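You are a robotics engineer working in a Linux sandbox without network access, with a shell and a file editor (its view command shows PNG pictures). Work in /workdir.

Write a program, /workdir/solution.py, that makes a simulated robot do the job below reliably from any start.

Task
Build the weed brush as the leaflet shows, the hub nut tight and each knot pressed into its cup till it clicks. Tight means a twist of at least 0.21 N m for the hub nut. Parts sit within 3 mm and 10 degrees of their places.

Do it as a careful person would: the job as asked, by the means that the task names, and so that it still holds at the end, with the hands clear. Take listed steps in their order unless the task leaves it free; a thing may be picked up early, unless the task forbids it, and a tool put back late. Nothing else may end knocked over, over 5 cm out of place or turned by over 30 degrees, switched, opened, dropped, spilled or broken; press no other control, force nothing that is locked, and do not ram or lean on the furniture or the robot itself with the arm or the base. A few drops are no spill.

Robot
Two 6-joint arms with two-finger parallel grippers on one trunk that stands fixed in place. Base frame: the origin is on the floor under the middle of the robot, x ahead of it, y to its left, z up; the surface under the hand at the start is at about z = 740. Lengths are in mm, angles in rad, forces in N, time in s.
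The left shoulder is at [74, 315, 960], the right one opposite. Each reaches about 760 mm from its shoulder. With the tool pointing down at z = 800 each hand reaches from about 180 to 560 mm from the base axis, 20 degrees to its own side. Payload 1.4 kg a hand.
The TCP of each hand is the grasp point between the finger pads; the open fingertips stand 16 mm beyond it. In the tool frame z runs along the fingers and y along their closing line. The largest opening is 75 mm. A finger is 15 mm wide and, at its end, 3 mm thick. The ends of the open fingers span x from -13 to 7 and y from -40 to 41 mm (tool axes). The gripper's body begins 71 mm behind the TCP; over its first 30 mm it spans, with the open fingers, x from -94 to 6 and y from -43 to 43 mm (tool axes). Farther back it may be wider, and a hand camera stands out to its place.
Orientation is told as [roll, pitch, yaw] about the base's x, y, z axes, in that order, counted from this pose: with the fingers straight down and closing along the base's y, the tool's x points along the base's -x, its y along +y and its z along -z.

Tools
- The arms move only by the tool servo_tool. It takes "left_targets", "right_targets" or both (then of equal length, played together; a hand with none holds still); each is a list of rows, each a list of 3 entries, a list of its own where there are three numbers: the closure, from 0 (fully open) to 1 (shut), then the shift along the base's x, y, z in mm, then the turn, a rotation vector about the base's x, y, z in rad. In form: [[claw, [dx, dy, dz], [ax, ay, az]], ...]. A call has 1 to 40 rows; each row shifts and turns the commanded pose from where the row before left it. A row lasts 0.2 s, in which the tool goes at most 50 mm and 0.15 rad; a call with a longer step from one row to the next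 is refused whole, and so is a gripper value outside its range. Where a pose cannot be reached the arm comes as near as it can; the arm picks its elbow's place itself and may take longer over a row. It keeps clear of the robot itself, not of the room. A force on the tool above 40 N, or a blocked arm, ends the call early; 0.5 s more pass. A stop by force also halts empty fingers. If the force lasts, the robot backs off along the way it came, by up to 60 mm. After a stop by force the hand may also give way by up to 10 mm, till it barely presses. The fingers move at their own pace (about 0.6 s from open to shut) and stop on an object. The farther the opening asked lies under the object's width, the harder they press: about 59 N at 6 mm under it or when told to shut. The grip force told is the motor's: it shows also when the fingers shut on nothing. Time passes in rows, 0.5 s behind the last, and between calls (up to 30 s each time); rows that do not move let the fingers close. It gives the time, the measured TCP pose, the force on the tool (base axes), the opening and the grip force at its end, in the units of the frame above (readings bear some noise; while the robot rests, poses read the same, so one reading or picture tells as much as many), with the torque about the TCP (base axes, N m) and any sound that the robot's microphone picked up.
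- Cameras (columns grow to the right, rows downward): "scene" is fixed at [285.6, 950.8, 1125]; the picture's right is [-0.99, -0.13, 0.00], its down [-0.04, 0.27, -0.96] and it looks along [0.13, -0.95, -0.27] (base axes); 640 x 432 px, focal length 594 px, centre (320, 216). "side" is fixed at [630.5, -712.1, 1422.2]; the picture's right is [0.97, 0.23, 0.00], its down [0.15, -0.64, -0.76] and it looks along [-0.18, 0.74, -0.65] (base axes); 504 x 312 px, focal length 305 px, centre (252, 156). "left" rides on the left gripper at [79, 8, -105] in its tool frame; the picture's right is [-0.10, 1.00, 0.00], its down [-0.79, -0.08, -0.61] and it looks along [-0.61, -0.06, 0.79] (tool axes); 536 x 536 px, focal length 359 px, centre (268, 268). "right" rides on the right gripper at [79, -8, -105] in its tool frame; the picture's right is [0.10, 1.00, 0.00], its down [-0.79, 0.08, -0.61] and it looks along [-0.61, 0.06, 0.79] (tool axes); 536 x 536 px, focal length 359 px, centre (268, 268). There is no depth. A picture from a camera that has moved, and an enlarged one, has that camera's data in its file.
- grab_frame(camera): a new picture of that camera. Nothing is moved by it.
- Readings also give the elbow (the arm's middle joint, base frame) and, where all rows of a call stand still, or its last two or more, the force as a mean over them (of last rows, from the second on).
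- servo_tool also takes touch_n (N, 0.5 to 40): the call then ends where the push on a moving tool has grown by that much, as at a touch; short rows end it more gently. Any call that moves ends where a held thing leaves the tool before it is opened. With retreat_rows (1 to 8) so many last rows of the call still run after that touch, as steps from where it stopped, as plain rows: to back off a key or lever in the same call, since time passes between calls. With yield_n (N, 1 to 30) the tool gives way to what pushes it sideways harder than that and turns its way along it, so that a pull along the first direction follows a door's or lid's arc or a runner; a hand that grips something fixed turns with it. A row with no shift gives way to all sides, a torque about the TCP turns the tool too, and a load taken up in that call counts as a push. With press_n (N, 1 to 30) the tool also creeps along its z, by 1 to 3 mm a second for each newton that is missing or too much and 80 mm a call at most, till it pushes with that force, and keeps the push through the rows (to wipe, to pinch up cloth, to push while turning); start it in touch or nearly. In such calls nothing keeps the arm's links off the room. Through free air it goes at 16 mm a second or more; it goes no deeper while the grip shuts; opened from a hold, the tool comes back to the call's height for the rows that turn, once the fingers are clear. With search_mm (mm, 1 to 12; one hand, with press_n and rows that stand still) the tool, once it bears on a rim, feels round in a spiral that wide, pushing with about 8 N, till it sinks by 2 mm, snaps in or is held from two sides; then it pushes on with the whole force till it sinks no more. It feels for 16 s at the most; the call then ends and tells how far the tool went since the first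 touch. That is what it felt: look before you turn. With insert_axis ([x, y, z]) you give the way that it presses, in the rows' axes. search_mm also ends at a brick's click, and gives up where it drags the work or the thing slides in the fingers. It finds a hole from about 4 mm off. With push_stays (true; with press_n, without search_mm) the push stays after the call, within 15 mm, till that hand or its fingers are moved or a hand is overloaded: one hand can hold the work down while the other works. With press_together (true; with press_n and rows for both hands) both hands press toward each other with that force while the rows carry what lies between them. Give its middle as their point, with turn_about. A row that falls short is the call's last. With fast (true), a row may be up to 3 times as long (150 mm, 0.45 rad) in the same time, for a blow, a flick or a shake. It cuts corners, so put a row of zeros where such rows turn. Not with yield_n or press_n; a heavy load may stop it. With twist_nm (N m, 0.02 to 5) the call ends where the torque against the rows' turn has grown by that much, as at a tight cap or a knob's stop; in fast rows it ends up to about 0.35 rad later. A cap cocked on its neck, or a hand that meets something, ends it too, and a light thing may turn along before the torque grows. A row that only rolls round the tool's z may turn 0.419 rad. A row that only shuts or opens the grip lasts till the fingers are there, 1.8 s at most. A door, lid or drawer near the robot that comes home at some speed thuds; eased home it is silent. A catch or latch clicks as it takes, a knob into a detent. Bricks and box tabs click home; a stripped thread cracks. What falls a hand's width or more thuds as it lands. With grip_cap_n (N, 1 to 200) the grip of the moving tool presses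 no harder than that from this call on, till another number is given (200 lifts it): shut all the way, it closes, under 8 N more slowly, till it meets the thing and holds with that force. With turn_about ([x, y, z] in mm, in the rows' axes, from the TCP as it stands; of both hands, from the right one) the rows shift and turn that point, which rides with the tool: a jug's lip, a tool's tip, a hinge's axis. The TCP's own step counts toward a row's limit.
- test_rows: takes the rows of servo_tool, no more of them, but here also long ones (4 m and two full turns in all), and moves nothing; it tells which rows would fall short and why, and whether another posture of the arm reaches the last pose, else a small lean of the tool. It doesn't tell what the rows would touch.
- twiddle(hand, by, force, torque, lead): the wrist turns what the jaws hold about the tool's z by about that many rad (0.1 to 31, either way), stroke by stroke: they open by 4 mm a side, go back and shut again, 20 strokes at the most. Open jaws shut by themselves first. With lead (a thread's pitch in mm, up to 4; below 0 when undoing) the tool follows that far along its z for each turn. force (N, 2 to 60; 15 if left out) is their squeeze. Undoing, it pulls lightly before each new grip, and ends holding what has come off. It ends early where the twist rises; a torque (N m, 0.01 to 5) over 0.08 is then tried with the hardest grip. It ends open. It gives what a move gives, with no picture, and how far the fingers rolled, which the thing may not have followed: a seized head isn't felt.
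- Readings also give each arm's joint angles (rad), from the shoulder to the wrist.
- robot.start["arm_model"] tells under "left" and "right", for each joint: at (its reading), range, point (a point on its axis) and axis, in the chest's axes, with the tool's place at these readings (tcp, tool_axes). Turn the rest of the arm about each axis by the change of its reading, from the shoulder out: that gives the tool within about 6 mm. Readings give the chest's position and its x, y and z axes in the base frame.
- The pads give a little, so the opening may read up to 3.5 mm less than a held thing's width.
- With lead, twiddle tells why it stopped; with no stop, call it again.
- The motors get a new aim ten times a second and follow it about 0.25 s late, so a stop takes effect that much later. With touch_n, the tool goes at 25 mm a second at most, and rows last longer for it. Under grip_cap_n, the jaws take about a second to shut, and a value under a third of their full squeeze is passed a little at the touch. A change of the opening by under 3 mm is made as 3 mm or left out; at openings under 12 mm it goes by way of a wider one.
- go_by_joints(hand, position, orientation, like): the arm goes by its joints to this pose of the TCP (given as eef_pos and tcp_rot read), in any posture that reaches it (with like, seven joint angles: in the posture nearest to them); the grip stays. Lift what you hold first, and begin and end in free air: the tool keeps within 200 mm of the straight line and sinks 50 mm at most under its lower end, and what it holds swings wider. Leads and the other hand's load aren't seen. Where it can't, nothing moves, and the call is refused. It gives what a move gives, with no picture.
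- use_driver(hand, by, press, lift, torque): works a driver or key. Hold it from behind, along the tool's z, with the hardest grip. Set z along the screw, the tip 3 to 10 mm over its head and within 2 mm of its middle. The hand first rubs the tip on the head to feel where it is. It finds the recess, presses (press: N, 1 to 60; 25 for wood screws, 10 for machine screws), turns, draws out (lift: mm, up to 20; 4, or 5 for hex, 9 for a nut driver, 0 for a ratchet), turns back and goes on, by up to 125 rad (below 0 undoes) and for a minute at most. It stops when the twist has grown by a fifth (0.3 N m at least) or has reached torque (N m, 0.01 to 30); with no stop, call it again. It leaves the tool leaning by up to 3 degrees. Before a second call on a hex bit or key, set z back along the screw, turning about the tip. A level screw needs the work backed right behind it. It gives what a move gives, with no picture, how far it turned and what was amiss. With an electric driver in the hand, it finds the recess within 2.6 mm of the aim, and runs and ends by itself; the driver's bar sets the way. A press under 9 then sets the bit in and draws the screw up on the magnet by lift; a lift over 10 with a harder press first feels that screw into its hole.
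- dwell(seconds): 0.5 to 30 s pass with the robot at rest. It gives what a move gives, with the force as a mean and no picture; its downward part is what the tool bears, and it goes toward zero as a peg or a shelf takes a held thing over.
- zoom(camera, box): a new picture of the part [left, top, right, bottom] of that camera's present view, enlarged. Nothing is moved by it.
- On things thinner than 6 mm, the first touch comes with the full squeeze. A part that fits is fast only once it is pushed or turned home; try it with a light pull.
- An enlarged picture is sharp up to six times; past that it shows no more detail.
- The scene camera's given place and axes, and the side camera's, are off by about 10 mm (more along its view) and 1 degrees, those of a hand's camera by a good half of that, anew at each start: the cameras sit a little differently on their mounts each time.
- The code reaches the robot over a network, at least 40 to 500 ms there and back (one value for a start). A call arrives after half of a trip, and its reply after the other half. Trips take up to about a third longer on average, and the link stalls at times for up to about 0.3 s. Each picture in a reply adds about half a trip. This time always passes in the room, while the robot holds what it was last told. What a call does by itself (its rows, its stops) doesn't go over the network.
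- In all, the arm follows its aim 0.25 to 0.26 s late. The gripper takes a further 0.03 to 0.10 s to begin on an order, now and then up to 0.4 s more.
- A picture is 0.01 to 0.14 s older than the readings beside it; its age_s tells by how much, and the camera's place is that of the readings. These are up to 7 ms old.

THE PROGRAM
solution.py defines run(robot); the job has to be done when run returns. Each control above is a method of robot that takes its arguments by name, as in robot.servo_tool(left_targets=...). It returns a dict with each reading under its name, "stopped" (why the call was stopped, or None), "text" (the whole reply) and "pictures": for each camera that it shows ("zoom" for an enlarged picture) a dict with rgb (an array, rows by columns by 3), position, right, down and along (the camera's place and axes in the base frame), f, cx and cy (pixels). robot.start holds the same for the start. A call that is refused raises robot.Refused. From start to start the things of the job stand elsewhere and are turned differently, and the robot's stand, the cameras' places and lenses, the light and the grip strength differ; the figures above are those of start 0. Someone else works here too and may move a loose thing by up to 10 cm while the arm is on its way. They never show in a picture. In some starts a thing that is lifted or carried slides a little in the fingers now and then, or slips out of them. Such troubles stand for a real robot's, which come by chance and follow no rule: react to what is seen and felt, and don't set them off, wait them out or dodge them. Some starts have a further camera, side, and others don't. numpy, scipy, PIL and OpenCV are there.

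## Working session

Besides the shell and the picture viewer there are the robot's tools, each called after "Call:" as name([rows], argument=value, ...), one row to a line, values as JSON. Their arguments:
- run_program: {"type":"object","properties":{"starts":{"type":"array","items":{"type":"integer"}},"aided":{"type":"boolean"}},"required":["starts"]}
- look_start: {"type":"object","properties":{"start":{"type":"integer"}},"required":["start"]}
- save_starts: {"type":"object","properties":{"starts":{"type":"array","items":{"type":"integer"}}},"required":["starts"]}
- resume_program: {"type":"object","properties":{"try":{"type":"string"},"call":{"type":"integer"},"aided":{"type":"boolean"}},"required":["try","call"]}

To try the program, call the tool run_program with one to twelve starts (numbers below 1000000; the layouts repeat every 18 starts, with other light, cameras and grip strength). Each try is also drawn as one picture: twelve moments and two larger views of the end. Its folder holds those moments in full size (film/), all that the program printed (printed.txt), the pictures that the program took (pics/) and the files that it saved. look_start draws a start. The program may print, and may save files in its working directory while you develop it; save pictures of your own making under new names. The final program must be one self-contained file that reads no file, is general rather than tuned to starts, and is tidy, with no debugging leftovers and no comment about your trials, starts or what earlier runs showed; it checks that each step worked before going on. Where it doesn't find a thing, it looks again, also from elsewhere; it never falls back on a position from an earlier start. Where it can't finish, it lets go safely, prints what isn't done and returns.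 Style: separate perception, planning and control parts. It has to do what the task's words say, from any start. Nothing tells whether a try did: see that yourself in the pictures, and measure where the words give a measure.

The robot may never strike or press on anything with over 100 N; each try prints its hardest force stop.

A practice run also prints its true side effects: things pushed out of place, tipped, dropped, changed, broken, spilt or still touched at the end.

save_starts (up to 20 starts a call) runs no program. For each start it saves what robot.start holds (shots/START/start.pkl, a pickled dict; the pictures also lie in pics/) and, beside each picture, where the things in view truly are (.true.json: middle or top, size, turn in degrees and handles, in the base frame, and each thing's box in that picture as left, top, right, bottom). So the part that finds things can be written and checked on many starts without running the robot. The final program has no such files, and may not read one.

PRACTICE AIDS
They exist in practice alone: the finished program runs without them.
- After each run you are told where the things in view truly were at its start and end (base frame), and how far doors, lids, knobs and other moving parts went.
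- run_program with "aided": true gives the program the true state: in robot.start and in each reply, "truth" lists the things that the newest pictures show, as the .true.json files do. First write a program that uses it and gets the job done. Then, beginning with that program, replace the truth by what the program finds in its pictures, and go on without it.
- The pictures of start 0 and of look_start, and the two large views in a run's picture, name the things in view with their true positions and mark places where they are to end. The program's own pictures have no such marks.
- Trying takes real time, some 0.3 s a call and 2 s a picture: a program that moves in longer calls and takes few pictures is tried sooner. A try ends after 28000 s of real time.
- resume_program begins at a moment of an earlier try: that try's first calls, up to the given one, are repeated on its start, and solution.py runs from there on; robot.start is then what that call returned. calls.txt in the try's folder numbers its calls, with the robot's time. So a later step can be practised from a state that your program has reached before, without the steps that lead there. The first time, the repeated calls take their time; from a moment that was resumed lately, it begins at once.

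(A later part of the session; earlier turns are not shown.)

View /workdir/tmp/a.png

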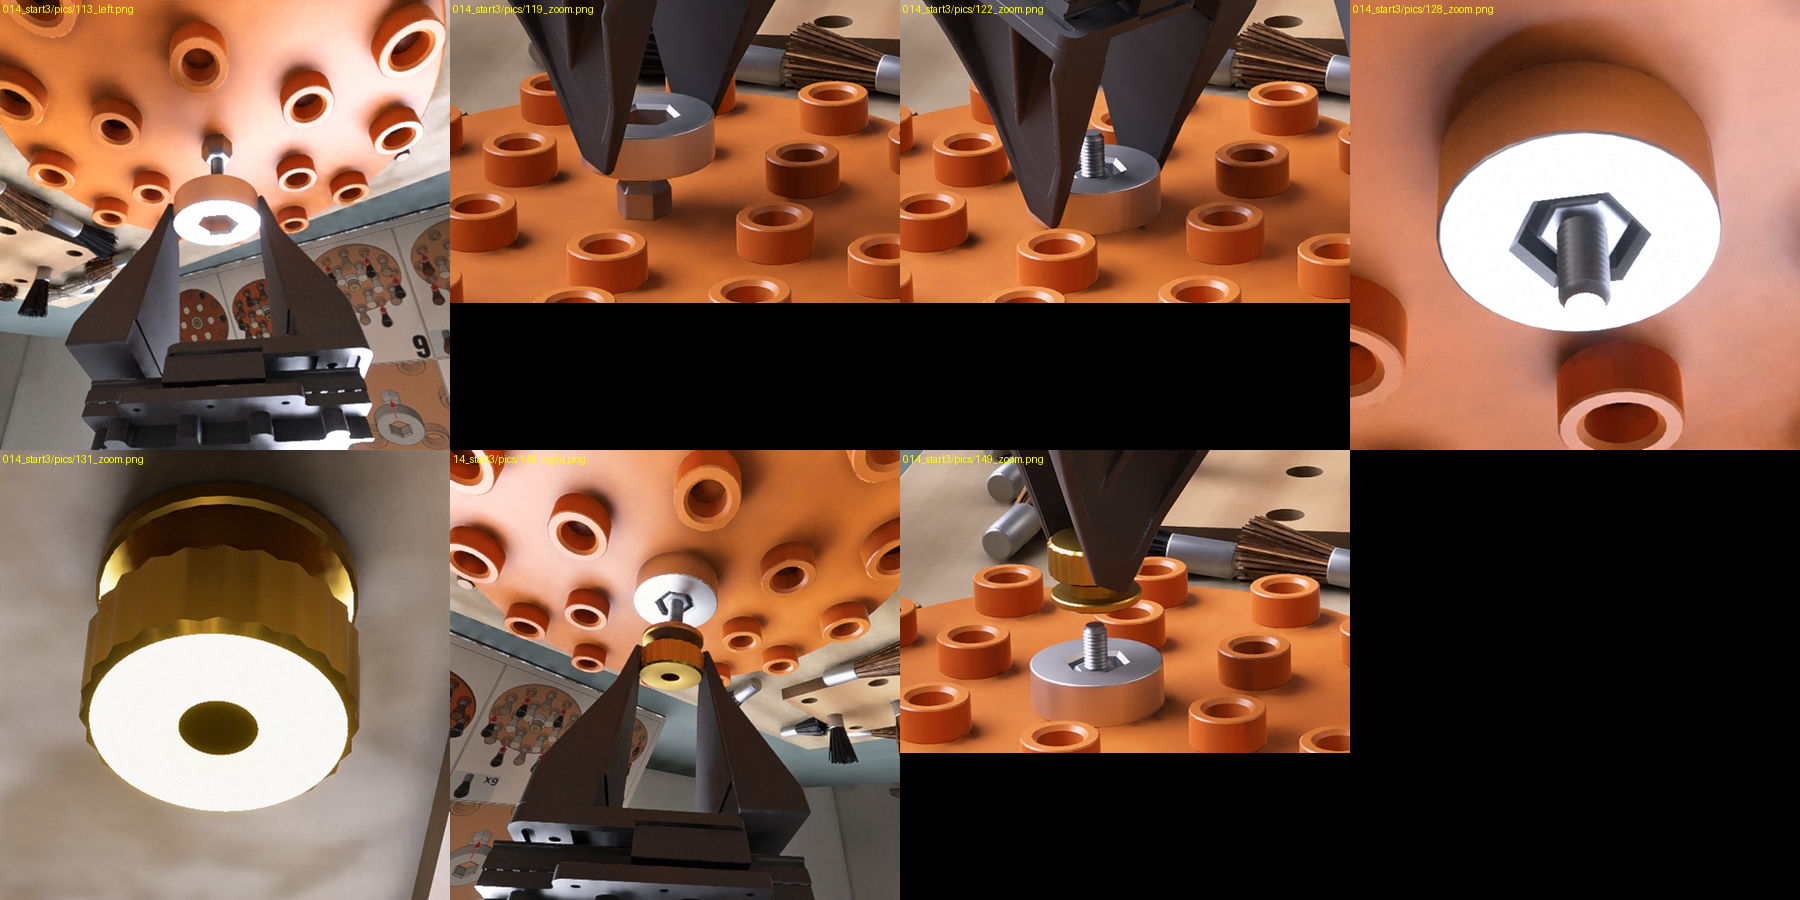

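```bash
cd /workdir; ls; wc -l src/*.py dev/*.py
```

```text
build.py
dev
mont.py
pics
py
runs
shots
solution.py
src
start0
tmp
  247 src/10_base.py
  370 src/20_view.py
   37 src/40_plan.py
  125 src/60_control.py
   58 src/80_job.py
   51 dev/devtools.py
   51 dev/disc0.py
   46 dev/kin.py
  837 dev/lib.py
   16 dev/vis0.py
 1838 total
```

```bash
cd /workdir; cat src/10_base.py
```

```text
"""Builds the weed brush: drive hub, hub nut, then six white, six brown and six black knots.

The file has five parts: geometry, perception, planning, control and the job itself.
Lengths are in mm and angles in rad. Poses are 4 x 4 matrices in the base frame.
"""
import itertools
from dataclasses import dataclass, field

import cv2
import numpy as np
from scipy import ndimage
from scipy.optimize import least_squares, minimize
from scipy.spatial.transform import Rotation

# ======================================================================================
# Geometry: the parts' dimensions, poses and the arms' kinematics
# ======================================================================================

DEG = np.pi / 180
UP = np.array([0.0, 0.0, 1.0])
HANDS = ("left", "right")
SIDE = {"left": 1.0, "right": -1.0}

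BOARD_Z = 749.0
BOARD_THICKNESS = 9.0
CUP_TOP = 22.0           # over the board
CUP_HEIGHT = 13.0
CUP_RADIUS = 12.6
DISC_RADIUS = 118.0
_angles = np.r_[np.arange(6) * 60 + 30, np.arange(12) * 30] * DEG
_radii = np.r_[[56.0] * 6, [101.0] * 12]
CUPS = np.c_[_radii * np.cos(_angles), _radii * np.sin(_angles), np.zeros(18)]
CUP_COLOURS = ["white"] * 6 + ["brown", "black"] * 6

# The board's frame has its origin over the spindle, level with the cups' rims; x points to the leaflet.
RACK_THICKNESS = 12.0
RACKS = np.array([[-35.4, side * 251.0, RACK_THICKNESS - CUP_TOP] for side in (1, -1)])
RACK_HALF = np.array([78.0, 75.0])
HOLES = np.array([rack + [x, y, 0] for rack in RACKS for x in (-60, 0, 60) for y in (-56, 0, 56)])
MARKS = np.r_[CUPS, HOLES]
BOARD_LOW, BOARD_HIGH = np.array([-177.0, -425.0]), np.array([128.0, 425.0])

KNOT_LENGTH = 61.0
FERRULE_LENGTH = 24.0
FERRULE_RADIUS = 7.0
HEAD_RADIUS = 12.5

FULL_OPENING = 75.0
FINGER_TIP = 16.0        # beyond the TCP


def unit(v):
    v = np.asarray(v, float)
    return v / np.maximum(np.linalg.norm(v, axis=-1, keepdims=True), 1e-9)


def turn(vector):
    """Rotation matrix of a rotation vector."""
    return Rotation.from_rotvec(vector).as_matrix()


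def turn_vector(matrix):
    return Rotation.from_matrix(matrix).as_rotvec()


def about(axis, angle):
    """Rotation matrices about the x, y or z axis (0, 1, 2) for an array of angles."""
    angle = np.asarray(angle, float)
    i, j = (axis + 1) % 3, (axis + 2) % 3
    matrix = np.zeros(angle.shape + (3, 3))
    matrix[..., axis, axis] = 1
    matrix[..., i, i] = matrix[..., j, j] = np.cos(angle)
    matrix[..., j, i] = np.sin(angle)
    matrix[..., i, j] = -np.sin(angle)
    return matrix


def pose(rotation, position):
    rotation, position = np.asarray(rotation, float), np.asarray(position, float)
    shape = np.broadcast_shapes(rotation.shape[:-2], position.shape[:-1])
    matrix = np.zeros(shape + (4, 4))
    matrix[..., :3, :3], matrix[..., :3, 3], matrix[..., 3, 3] = rotation, position, 1
    return matrix


def inverse(matrix):
    return np.linalg.inv(matrix)


def carry(matrix, points):
    """Points given in a frame, expressed in that frame's parent."""
    return np.asarray(points, float) @ matrix[:3, :3].T + matrix[:3, 3]


def shifted(matrix, shift):
    matrix = matrix.copy()
    matrix[..., :3, 3] += shift
    return matrix


def nudged(matrix, step, pivot):
    """A pose turned by step[:3] about a pivot and shifted by step[3:]."""
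    rotation = turn(step[:3])
    return pose(rotation, pivot - rotation @ pivot + step[3:]) @ matrix


def across(axis):
    """Two unit vectors square to an axis and to each other."""
    first = unit(np.cross(axis, UP if abs(axis[2]) < 0.9 else [1.0, 0.0, 0.0]))
    return first, np.cross(axis, first)


def wrap(angle, period=2 * np.pi):
    return (angle + period / 2) % period - period / 2


def leaning(heading, lean=0.0, roll=0.0, tip=0.0):
    """Tool orientation: fingers down, leant toward a heading, tipped sideways and rolled."""
    return about(2, heading) @ about(1, np.pi - np.asarray(lean)) @ about(0, tip) @ about(2, roll)


class Linkage:
    """Closed-form kinematics of an arm.

    The angles are: heading, shoulder, elbow, wrist pitch, wrist tip and roll.
    """

    def __init__(self, model, chest):
        point = np.array(model["point"]) + chest
        axis, at = np.array(model["axis"]), model["at"]
        self.base = np.array([point[0, 0], point[0, 1], point[1, 2]])
        self.shoulder = np.linalg.norm((point[1] - point[0])[:2])
        self.upper = np.linalg.norm(point[3] - point[1])
        forearm = point[4] - point[3]
        self.fore = np.linalg.norm(forearm)
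        self.bend = at[1] + at[3] - np.arccos(forearm[2] / self.fore)
        to_axis = point[5] - point[4]
        link = to_axis - unit(axis[5]) * (to_axis @ unit(axis[5]))
        self.wrist = np.linalg.norm(link)
        self.hand = np.array(model["tool_axes"]) @ (model["tcp"] + chest - point[4] - link)
        ranges = np.array(model["range"])[[0, 1, 3, 4, 5, 6]]
        ranges[0] = np.sort(ranges[0] * axis[0, 2])
        ranges[2, 0] = self.bend
        ranges[4] -= ranges[4].mean()
        self.low, self.high = ranges.T

    def _plane(self, q):
        """Elbow, wrist and flange as (out, up) in the arm's plane."""
        slopes = [q[..., 1], q[..., 1] + q[..., 2] - self.bend, q[..., 1:4].sum(-1)]
        steps = [length * np.stack([np.sin(slope), np.cos(slope)], -1)
                 for length, slope in zip((self.upper, self.fore, self.wrist), slopes)]
        return np.cumsum(steps, axis=0) + [self.shoulder, 0]

    def joints_at(self, q):
        """Places of the elbow, the wrist and the flange."""
        plane = self._plane(q)
        out = plane[..., 0]
        return self.base + np.stack([out * np.cos(q[..., 0]), out * np.sin(q[..., 0]), plane[..., 1]], -1)

    def forward(self, q):
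        rotation = about(2, q[..., 0]) @ about(1, q[..., 1:4].sum(-1)) @ about(0, q[..., 4]) @ about(2, q[..., 5])
        return pose(rotation, self.joints_at(q)[2] + rotation @ self.hand)

    def solve(self, tool):
        """Angles for tool poses; a pose out of reach gets an elbow angle under its range."""
        rotation = tool[..., :3, :3]
        flange = tool[..., :3, 3] - rotation @ self.hand - self.base
        heading = np.arctan2(flange[..., 1], flange[..., 0])
        local = about(2, -heading) @ rotation
        slope = np.arctan2(local[..., 0, 2], local[..., 2, 2]) % (2 * np.pi)
        out = np.hypot(flange[..., 0], flange[..., 1]) - self.shoulder - self.wrist * np.sin(slope)
        up = flange[..., 2] - self.wrist * np.cos(slope)
        cosine = (out ** 2 + up ** 2 - self.upper ** 2 - self.fore ** 2) / (2 * self.upper * self.fore)
        knee = np.arccos(np.clip(cosine, -1, 1))
        shoulder = np.arctan2(out, up) - np.arctan2(self.fore * np.sin(knee), self.upper + self.fore * np.cos(knee))
        elbow = knee + self.bend
        return np.stack([heading, shoulder, elbow - np.maximum(cosine - 1, 0), slope - shoulder - elbow,
                         -np.arcsin(np.clip(local[..., 1, 2], -1, 1)),
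                         np.arctan2(local[..., 1, 0], local[..., 1, 1])], -1)

    def slack(self, q):
        """Distance of the tightest joint from its end; a nearly straight elbow counts as an end."""
        spare = np.array([0, 0, 0.3, 0, 0.3, 0])
        return np.minimum(q - self.low - spare, self.high - q - spare).min(-1)

    def loads(self, q):
        """Gravity's lever on each joint, in arm lengths, about its usual value."""
        elbow, wrist, flange = self._plane(q)[..., 0]
        slope = q[..., 1:4].sum(-1)
        mass = about(1, slope) @ about(0, q[..., 4]) @ about(2, q[..., 5]) @ (self.hand * [1, 1, 0.5])
        hand = flange + mass[..., 0]
        zero = np.zeros_like(hand)
        return np.stack([zero, (elbow + wrist + hand) / 1000 - 1, (wrist + hand - 2 * elbow) / 500 - 1,
                         (hand - wrist) / 150, -np.cos(slope) * mass[..., 1] / 80, zero], -1)


class ArmModel:
    """An arm's true pose from its readings: the trunk's tilt, joint offsets, sag and the camera's mount."""

    def __init__(self, hand, start):
        self.hand = hand
        self.linkage = Linkage(start["arm_model"][hand], np.array(start["chest position"]))
        self.told_mount = inverse(told_tool(start, hand)) @ told_camera(start["pictures"][hand])
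        self.mount = self.told_mount.copy()
        self.stand = np.eye(4)
        self.offset, self.sag, self.shift = np.zeros(6), np.zeros(6), np.zeros(3)

    def true_tool(self, told):
        linkage = self.linkage
        drift = 100 * (linkage.solve(shifted(linkage.forward(told), self.shift / 100)) - told)
        return self.stand @ linkage.forward(told + drift + self.offset + self.sag * linkage.loads(told))

    def rough_angles(self, tool):
        true = self.linkage.solve(shifted(inverse(self.stand) @ tool, -self.shift)) - self.offset
        return true - self.sag * self.linkage.loads(true)

    def angles_for(self, tool):
        """The readings at which the tool truly has this pose."""
        aim = tool
        for _ in range(3):
            miss = (tool - self.true_tool(self.rough_angles(aim)))[..., :3, 3]
            aim = shifted(aim, np.clip(miss, -3, 3))
        return self.rough_angles(aim)

    def slack(self, tool):
        return self.linkage.slack(self.rough_angles(tool))

    def heading_to(self, point):
        return np.arctan2(point[1] - self.linkage.base[1], point[0] - self.linkage.base[0])


def told_tool(reply, hand):
    rotation = Rotation.from_euler("xyz", reply[hand + "_tcp_rot"]).as_matrix()
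    return pose(rotation @ np.diag([-1.0, 1.0, -1.0]), reply[hand + "_eef_pos"])


def told_camera(picture):
    u, _, v = np.linalg.svd(np.array([picture["right"], picture["down"], picture["along"]]).T)
    return pose(u @ v, picture["position"])


def poses_between(first, second, count):
    """Poses along the straight line and the shortest turn from one pose to another."""
    share = np.linspace(0, 1, count)[:, None]
    rotation = turn(share * turn_vector(second[:3, :3] @ first[:3, :3].T)) @ first[:3, :3]
    return pose(rotation, first[:3, 3] + share * (second[:3, 3] - first[:3, 3]))
```

```bash
cd /workdir; cat src/20_view.py
```

```text
# ======================================================================================
# Perception: pictures, calibration on the fingers and the disc, and the parts
# ======================================================================================

class View:
    """A hand camera's picture, placed in the base frame through the arm's model."""

    def __init__(self, picture, model, opening):
        self.rgb = picture["rgb"]
        self.focal = picture["f"]
        self.centre = np.array([picture["cx"], picture["cy"]]) - 0.5
        self.size = np.array(self.rgb.shape[1::-1])
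        self.model, self.opening = model, opening
        self.angles = model.linkage.solve(told_camera(picture) @ inverse(model.told_mount))
        self.place()

    def place(self, camera=None):
        self.camera = self.model.true_tool(self.angles) @ self.model.mount if camera is None else camera
        self.tool = self.camera @ inverse(self.model.mount)
        self.eye = self.camera[:3, 3]

    def project(self, points, camera=None):
        camera = self.camera if camera is None else camera
        local = (np.asarray(points, float) - camera[:3, 3]) @ camera[:3, :3]
        return local[..., :2] / np.maximum(local[..., 2:], 1.0) * self.focal + self.centre

    def rays(self, pixels):
        flat = (np.asarray(pixels, float) - self.centre) / self.focal
        return unit(np.concatenate([flat, np.ones(flat.shape[:-1] + (1,))], -1) @ self.camera[:3, :3].T)

    def scale_at(self, point):
        """Pixels per mm at a point."""
        return self.focal / max((point - self.eye) @ self.camera[:3, 2], 1.0)

    def inside(self, pixels, border=1):
        return ((pixels > border) & (pixels < self.size - 1 - border)).all(-1)

    def logs(self, blur=0.0):
        """Logarithms of the colours, in which light and shade are mere offsets."""
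        image = np.log(self.rgb.astype(np.float32) + 15)
        return cv2.GaussianBlur(image, (0, 0), blur) if blur else image

    def cover(self, bodies):
        """Mask of the pixels that convex bodies, each given by its corners, cover."""
        mask = np.zeros(self.rgb.shape[:2], np.uint8)
        for corners in bodies:
            if ((corners - self.eye) @ self.camera[:3, 2]).min() > 5:
                outline = cv2.convexHull(np.clip(self.project(corners), -3e4, 3e4).astype(np.int32))
                cv2.fillConvexPoly(mask, outline, 1)
        return mask

    def own_hand(self, margin=1.0):
        """Mask of the pixels that this camera's own gripper covers."""
        bodies = [np.array([[x, y, z] for x in (-60, 8) for y in (-70, 70) for z in (-63, -85)], float)]
        for sign, piece in itertools.product((1, -1), FINGER_PIECES):
            grown = piece + margin * np.sign(piece - piece.mean(0))
            bodies.append((grown + [0, self.opening / 2, 0]) * [1, sign, 1])
        return self.cover([carry(self.tool, body) for body in bodies])


def sample(image, pixels):
    """An image's values at sub-pixel places of any array shape."""
    flat = np.asarray(pixels, np.float32).reshape(-1, 2)
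    count = len(flat)
    flat = np.resize(flat, (-(-count // 1024), 1024, 2)) if count > 1024 else flat[None]
    values = cv2.remap(image, flat[..., 0], flat[..., 1], cv2.INTER_LINEAR, borderMode=cv2.BORDER_REPLICATE)
    return values.reshape((-1,) + image.shape[2:])[:count].reshape(np.shape(pixels)[:-1] + image.shape[2:])


def level_grid(centre, half, step):
    """Points of a level square: rows go along y, columns along x."""
    ticks = np.arange(-half, half + step / 2, step)
    x, y = np.meshgrid(ticks, ticks)
    return np.stack([x, y, 0 * x], -1) + centre


def peaks(score, spacing, floor):
    """(row, column) of the local maxima over a floor, the best first."""
    found = np.argwhere((score == ndimage.maximum_filter(score, spacing)) & (score > floor))
    return found[np.argsort(-score[tuple(found.T)])]


def parabola_peak(values, index):
    """Sub-sample place of the maximum at an inner index of a 1-D array."""
    before, at, after = values[index - 1:index + 2]
    return index + 0.5 * (before - after) / min(before - 2 * at + after, -1e-9)


# ---- the camera's mount, from the fingers' outline -----------------------------------

# A finger in the tool frame, with y counted from its pad.
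FINGER_PIECES = [
    np.array([[6, 0, 16], [6, 3, 16], [-5, 0, 16], [-5, 3, 16],
              [6, 1, -14], [6, 8.5, -14], [-28, 0.5, -14], [-28, 8, -14]], float),
    np.array([[6, 1, -14], [6, 8.5, -14], [-28, 0.5, -14], [-28, 8, -14],
              [6, 3, -48], [6, 23, -48], [-56, 1, -48], [-56, 16, -48]], float),
    np.array([[6, 3, -48], [6, 23, -48], [-56, 1, -48], [-56, 16, -48],
              [6, 3, -70], [6, 24, -70], [-94, 1, -70], [-94, 24, -70]], float)]
FINGER_OUTLINE = np.array([[6, 21, -45.4], [6, 7.9, -13.9], [5.8, 2.6, 14.6], [5.2, 0.3, 15.9],
                           [-4.7, 0, 15.1], [-42, 1.2, -31]])
FINGER_SAMPLES = (14, 12, 4, 6, 14)
GRIP_POINT = np.array([5.5, 0.0, 15.5])


def finger_outline(opening):
    """Points on the fingers' outline as the camera sees it, and the outline's direction there."""
    points, directions = [], []
    for sign in (1, -1):
        corners = (FINGER_OUTLINE + [0, opening / 2, 0]) * [1, sign, 1]
        for first, second, count in zip(corners, corners[1:], FINGER_SAMPLES):
            points += list(first + np.linspace(0.12, 0.88, count)[:, None] * (second - first))
            directions += [unit(second - first)] * count
    return np.array(points), np.array(directions)


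def normals_at(view, points, directions, camera=None):
    """Pixels of points on curves, and the curves' normals in the picture."""
    pixels = view.project(points, camera)
    along = unit(view.project(points + 0.1 * directions, camera) - pixels)
    return pixels, np.stack([along[..., 1], -along[..., 0]], -1)


def steady_edges(views):
    """Strength of the edges that stay put in pictures from several places."""
    strengths = []
    for view in views:
        image = view.logs(0.8)
        strengths.append(np.sqrt((cv2.Sobel(image, -1, 1, 0) ** 2 + cv2.Sobel(image, -1, 0, 1) ** 2).sum(2)))
    return np.median(strengths, axis=0)


def fit_mount(views):
    """The camera's pose on the gripper, from pictures that show the open fingers."""
    view, told = views[0], views[0].model.told_mount
    edges = steady_edges(views)
    points, directions = finger_outline(view.opening)
    soft = cv2.GaussianBlur(np.minimum(edges, 0.8), (0, 0), 1.5) - cv2.GaussianBlur(np.minimum(edges, 0.8), (0, 0), 6)
    sideways = np.arange(-13, 13.1, 0.5)
    shifts = np.array(list(itertools.product(sideways, sideways, np.arange(-26, 27, 2.0)))) @ told[:3, :3].T
    few = points[::2]
    scores = np.concatenate([sample(soft, view.project(few - part[:, None], told)).mean(1)
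                             for part in np.array_split(shifts, 20)])
    step = np.r_[np.zeros(3), shifts[scores.argmax()]]
    for reach in (4, 3, 2, 2):
        pixels, normals = normals_at(view, points, directions, nudged(told, step, GRIP_POINT))
        ticks = np.linspace(-reach, reach, 8 * reach + 1)
        profile = sample(edges, pixels[:, None] + ticks[:, None] * normals[:, None])
        weights = (profile / profile.max(1, keepdims=True)) ** 6
        seen = pixels + normals * (weights @ ticks / weights.sum(1))[:, None]

        def misfit(x):
            apart = ((view.project(points, nudged(told, x, GRIP_POINT)) - seen) * normals).sum(1)
            return np.r_[apart * view.inside(seen), x[:3] / (0.6 * DEG)]

        step = least_squares(misfit, step, loss="soft_l1", f_scale=0.5, x_scale=[0.01] * 3 + [1] * 3).x
    return nudged(told, step, GRIP_POINT)


# ---- the disc ------------------------------------------------------------------------

# Bands (inner radius, outer radius, weight) of the filters for a cup's rim and a rack's hole.
CUP_BANDS = [(9.0, 12.0, 1.0), (4.8, 7.2, -0.6), (13.3, 15.3, -0.4)]
HOLE_BANDS = [(8.3, 11.5, 1.0), (4.0, 7.0, -1.0)]


def ring_response(image, visible, step, bands=CUP_BANDS):
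    """A ring filter over the visible pixels of a level picture, and how much of the ring is visible."""
    radius = np.linalg.norm(level_grid(np.zeros(3), 16, step), axis=-1)
    response, share = 0, 1
    for low, high, weight in bands:
        mask = ((radius > low) & (radius < high)).astype(np.float32)
        count = cv2.filter2D(visible, -1, mask, borderType=cv2.BORDER_CONSTANT)
        response = response + weight * cv2.filter2D(image * visible, -1, mask) / np.maximum(count, 1)
        share = np.minimum(share, count / mask.sum())
    return response, share


def clean_hole(image, visible, step):
    """Level picture of how well an evenly dark spot of a hole's size stands in evenly light wood."""
    mean = [ring_response(image, visible, step, [(low, high, 1.0)])[0] for low, high, _ in HOLE_BANDS]
    square = ring_response(image ** 2, visible, step, [HOLE_BANDS[0]])[0]
    return mean[0] - mean[1] - 3 * np.sqrt(np.maximum(square - mean[0] ** 2, 0))


def is_orange(logs):
    return (logs[..., 0] - logs[..., 1] > 0.25) & (logs[..., 0] - logs[..., 2] > 0.4)


def fit_camera(view, points, pixels, sway=(5 * DEG, 50.0)):
    """The camera pose that brings points onto pixels, held near the present one by (rad, mm)."""
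    pivot = view.tool[:3, 3]
    noise = 0.25 * np.array([view.scale_at(point) for point in points])[:, None]

    def misfit(x):
        apart = (view.project(points, nudged(view.camera, x, pivot)) - pixels) / noise
        apart = apart / (1 + (apart ** 2).sum(1, keepdims=True) / 4) ** 0.35
        return np.r_[apart.ravel(), x[:3] / sway[0], x[3:] / sway[1]]

    step = least_squares(misfit, np.zeros(6), x_scale=[0.005] * 3 + [1] * 3).x
    return nudged(view.camera, step, pivot)


def match_cup_pattern(spots):
    """Pairs spots (complex numbers) with the cups; gives (cups, spots), or None."""
    cups = CUPS[:, 0] + 1j * CUPS[:, 1]
    best, guess = 0, None
    for i, j in itertools.permutations(range(len(spots)), 2):
        if not 38 < abs(spots[j] - spots[i]) < 78:
            continue
        for a, b in ((0, 1), (6, 7), (7, 8)):
            factor = (spots[j] - spots[i]) / (cups[b] - cups[a])
            middle = spots[i] - factor * cups[a]
            placed = middle + abs(factor) * np.exp(1j * wrap(np.angle(factor), np.pi / 3)) * cups
            score = np.exp(-(abs(placed[:, None] - spots).min(1) / 9) ** 2).sum()
            if score > best:
                best, guess = score, placed
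    if guess is None:
        return None
    for tolerance in (12, 10, 8, 4):
        apart = abs(guess[:, None] - spots)
        paired = np.flatnonzero(apart.min(1) < tolerance)
        if len(paired) < 7:
            return None
        partners = apart.argmin(1)[paired]
        warp = cv2.findHomography(CUPS[paired, :2], np.c_[spots.real, spots.imag][partners], cv2.RANSAC, 4)[0]
        if warp is None:
            return None
        guess = cv2.perspectiveTransform(CUPS[None, :, :2], warp)[0] @ [1, 1j]
    return (paired, partners) if len(paired) >= 10 else None


def find_disc(view, middle, half=260):
    """The disc's pose (at the cups' rims) as it appears near a place, and a camera pose to go with it."""
    grid = level_grid([middle[0], middle[1], BOARD_Z + CUP_TOP], half, 1.0)
    pixels = view.project(grid)
    image = sample(view.logs(), pixels)
    visible = (view.inside(pixels) & (sample(view.own_hand(3), pixels) == 0)).astype(np.float32)
    response, share = ring_response(image[..., 1], visible, 1.0)
    orange = cv2.blur(is_orange(image).astype(np.float32), (25, 25))
    found = peaks(response * (share > 0.9) * (orange > 0.25), 25, 0.08)[:28]
    places = grid[tuple(found.T)]
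    match = match_cup_pattern(places[:, 0] + 1j * places[:, 1]) if len(found) >= 10 else None
    if match is None:
        return None
    cups, seen = CUPS[match[0]], places[match[1]]
    model, actual = cups[:, :2] @ [1, 1j], seen[:, :2] @ [1, 1j]
    heading = np.angle(np.vdot(model - model.mean(), actual - actual.mean()))
    disc = pose(about(2, heading), seen.mean(0) - about(2, heading) @ cups.mean(0))
    return disc, fit_camera(view, carry(disc, cups), view.project(seen))


def hole_maps(view, board, reach):
    """For each rack hole, how well one shows at each shift within reach of its expected place."""
    green, hidden = view.logs(0.5)[..., 1], view.own_hand(2)
    maps = []
    for hole in carry(board, HOLES):
        spots = view.project(level_grid(hole, reach + 16, 1.0))
        visible = (view.inside(spots) & (sample(hidden, spots) == 0)).astype(np.float32)
        seen = cv2.erode(visible, np.ones((23, 23))) * (unit(view.eye - hole)[2] > 0.3)
        maps.append((np.clip(clean_hole(sample(green, spots), visible, 1.0), 0, 0.5) * seen)[16:-16, 16:-16])
    return np.array(maps)


def face_board(views, disc):
    """The board's pose: the disc's, turned by the sixth of a turn that puts the racks in their places."""
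    boards = [disc @ pose(about(2, sixth * np.pi / 3), np.zeros(3)) for sixth in range(6)]
    return max(boards, key=lambda board: sum(hole_maps(view, board, 3).max((1, 2)).sum() for view in views))


def align_with_racks(view, board, reach=26):
    """Shifts a view's camera so that the racks' holes come roughly into their places."""
    total = cv2.GaussianBlur(cv2.dilate(hole_maps(view, board, reach).transpose(1, 2, 0), np.ones((3, 3))).sum(2), (0, 0), 1.5)
    row, column = np.unravel_index(total.argmax(), total.shape)
    if total.max() > 0.5:
        view.place(shifted(view.camera, [reach - column, reach - row, 0]))


def sight_marks(view, board, hidden, reach=3.0, marks=range(len(MARKS))):
    """Indices and pixels of the cups and holes that show within reach of where they are expected."""
    step = 0.4
    green = view.logs(max(0.15 * view.scale_at(carry(board, MARKS[list(marks)]).mean(0)), 0.4) if len(marks) < 9 else 0.5)[..., 1]
    span = int(reach / step)
    indices, pixels = [], []
    for index in marks:
        centre = carry(board, MARKS[index])
        if unit(view.eye - centre)[2] < 0.3:
            continue
        grid = level_grid(centre, 16 + span * step, step)
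        spots = view.project(grid)
        visible = (view.inside(spots) & (sample(hidden, spots) == 0)).astype(np.float32)
        if visible.mean() < 0.4:
            continue
        is_cup, image = index < len(CUPS), sample(green, spots)
        response, share = ring_response(image, visible, step, CUP_BANDS if is_cup else HOLE_BANDS)
        middle = len(grid) // 2
        window = np.s_[middle - span:middle + span + 1, middle - span:middle + span + 1]
        response = response[window]
        row, column = np.unravel_index(response.argmax(), response.shape)
        if not (0 < min(row, column) and max(row, column) < 2 * span):
            continue
        clear = response.max() if is_cup else clean_hole(image, visible, step)[window][row, column]
        if clear > 0.1 and share[window][row, column] > (0.7 if is_cup else 0.95):
            shift = np.array([parabola_peak(response[row], column), parabola_peak(response[:, column], row), span])
            indices.append(index)
            pixels.append(view.project(centre + (shift - span) * step))
    return np.array(indices, int), np.array(pixels).reshape(-1, 2)


@dataclass
class Sighting:
    """Marks seen in one view, with the weights that allow for the arm model's own scatter."""
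    view: View
    marks: np.ndarray
    pixels: np.ndarray
    weights: np.ndarray


def sight_board(view, board, hidden=None, reach=3.0, marks=range(len(MARKS)), least=4):
    """Sets a view's camera pose right by the board's marks; gives the Sighting, or None."""
    hidden = view.own_hand(2) if hidden is None else hidden
    for search in (reach, 2.5):
        found, pixels = sight_marks(view, board, hidden, search, marks)
        if len(found) < least:
            return None
        points = carry(board, MARKS[found])
        view.place(fit_camera(view, points, pixels, sway=(2 * DEG, 20.0)))
    scales = np.array([view.scale_at(point) for point in points])
    good = np.linalg.norm(view.project(points) - pixels, axis=1) < 0.5 + 0.6 * scales
    if good.sum() < max(least, 0.6 * len(found)):
        return None
    points, base = points[good], view.project(points[good])
    scatter = np.diag([0.15 * DEG] * 3 + [0.5] * 3)
    effects = np.array([(view.project(points, nudged(view.camera, step, view.tool[:3, 3])) - base).ravel()
                        for step in scatter])
    covariance = effects.T @ effects + np.diag(np.repeat(0.2 + 0.15 * scales[good], 2) ** 2)
    return Sighting(view, found[good], pixels[good], np.linalg.inv(np.linalg.cholesky(covariance)))


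def calibrate(models, finger_mounts, sightings, board):
    """Fits both arms' models and the board's pose to all sightings; gives the board's pose."""
    spread = np.r_[np.array([1.0, 1.5, 1.0, 3.0, 2.5, 2.5]) * DEG, np.array([0.01, 0.5, 0.5, 1.0, 0.7, 0.01]) * DEG,
                   [0.3 * DEG] * 3, [0.3] * 3, [2.0] * 3, [0.4 * DEG, 1.5 * DEG]]
    home = np.array([0, 20, 90, 70, 0, 0]) * DEG
    board_spread = np.array([100.0, 100.0, 10 * DEG])
    middle, heading = np.r_[board[:2, 3], BOARD_Z + CUP_TOP], np.arctan2(board[1, 0], board[0, 0])

    def adopt(x):
        for hand, values in zip(HANDS, x[3:].reshape(2, -1) * spread):
            model = models[hand]
            model.offset, model.sag = values[:6], values[6:12]
            model.mount = nudged(finger_mounts[hand], values[12:18], GRIP_POINT)
            model.stand = nudged(np.eye(4), np.r_[values[21:], np.zeros(4)], model.linkage.base)
            astray = model.stand @ model.linkage.forward(home + model.offset) - model.linkage.forward(home)
            model.shift = values[18:21] - astray[:3, 3]
        change = x[:3] * board_spread
        return pose(about(2, heading + change[2]), middle + [change[0], change[1], 0])

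    def misfit(x):
        marks = carry(adopt(x), MARKS)
        parts = [x]
        for hand, model in models.items():
            own = [sighting for sighting in sightings if sighting.view.model.hand == hand]
            cameras = model.true_tool(np.array([sighting.view.angles for sighting in own])) @ model.mount
            for sighting, camera in zip(own, cameras):
                apart = sighting.weights @ (sighting.view.project(marks[sighting.marks], camera) - sighting.pixels).ravel()
                parts.append(apart / (1 + apart @ apart / (4 * len(apart))) ** 0.3)
        return np.concatenate(parts)

    return adopt(least_squares(misfit, np.zeros(3 + 2 * len(spread)), max_nfev=25).x)
```

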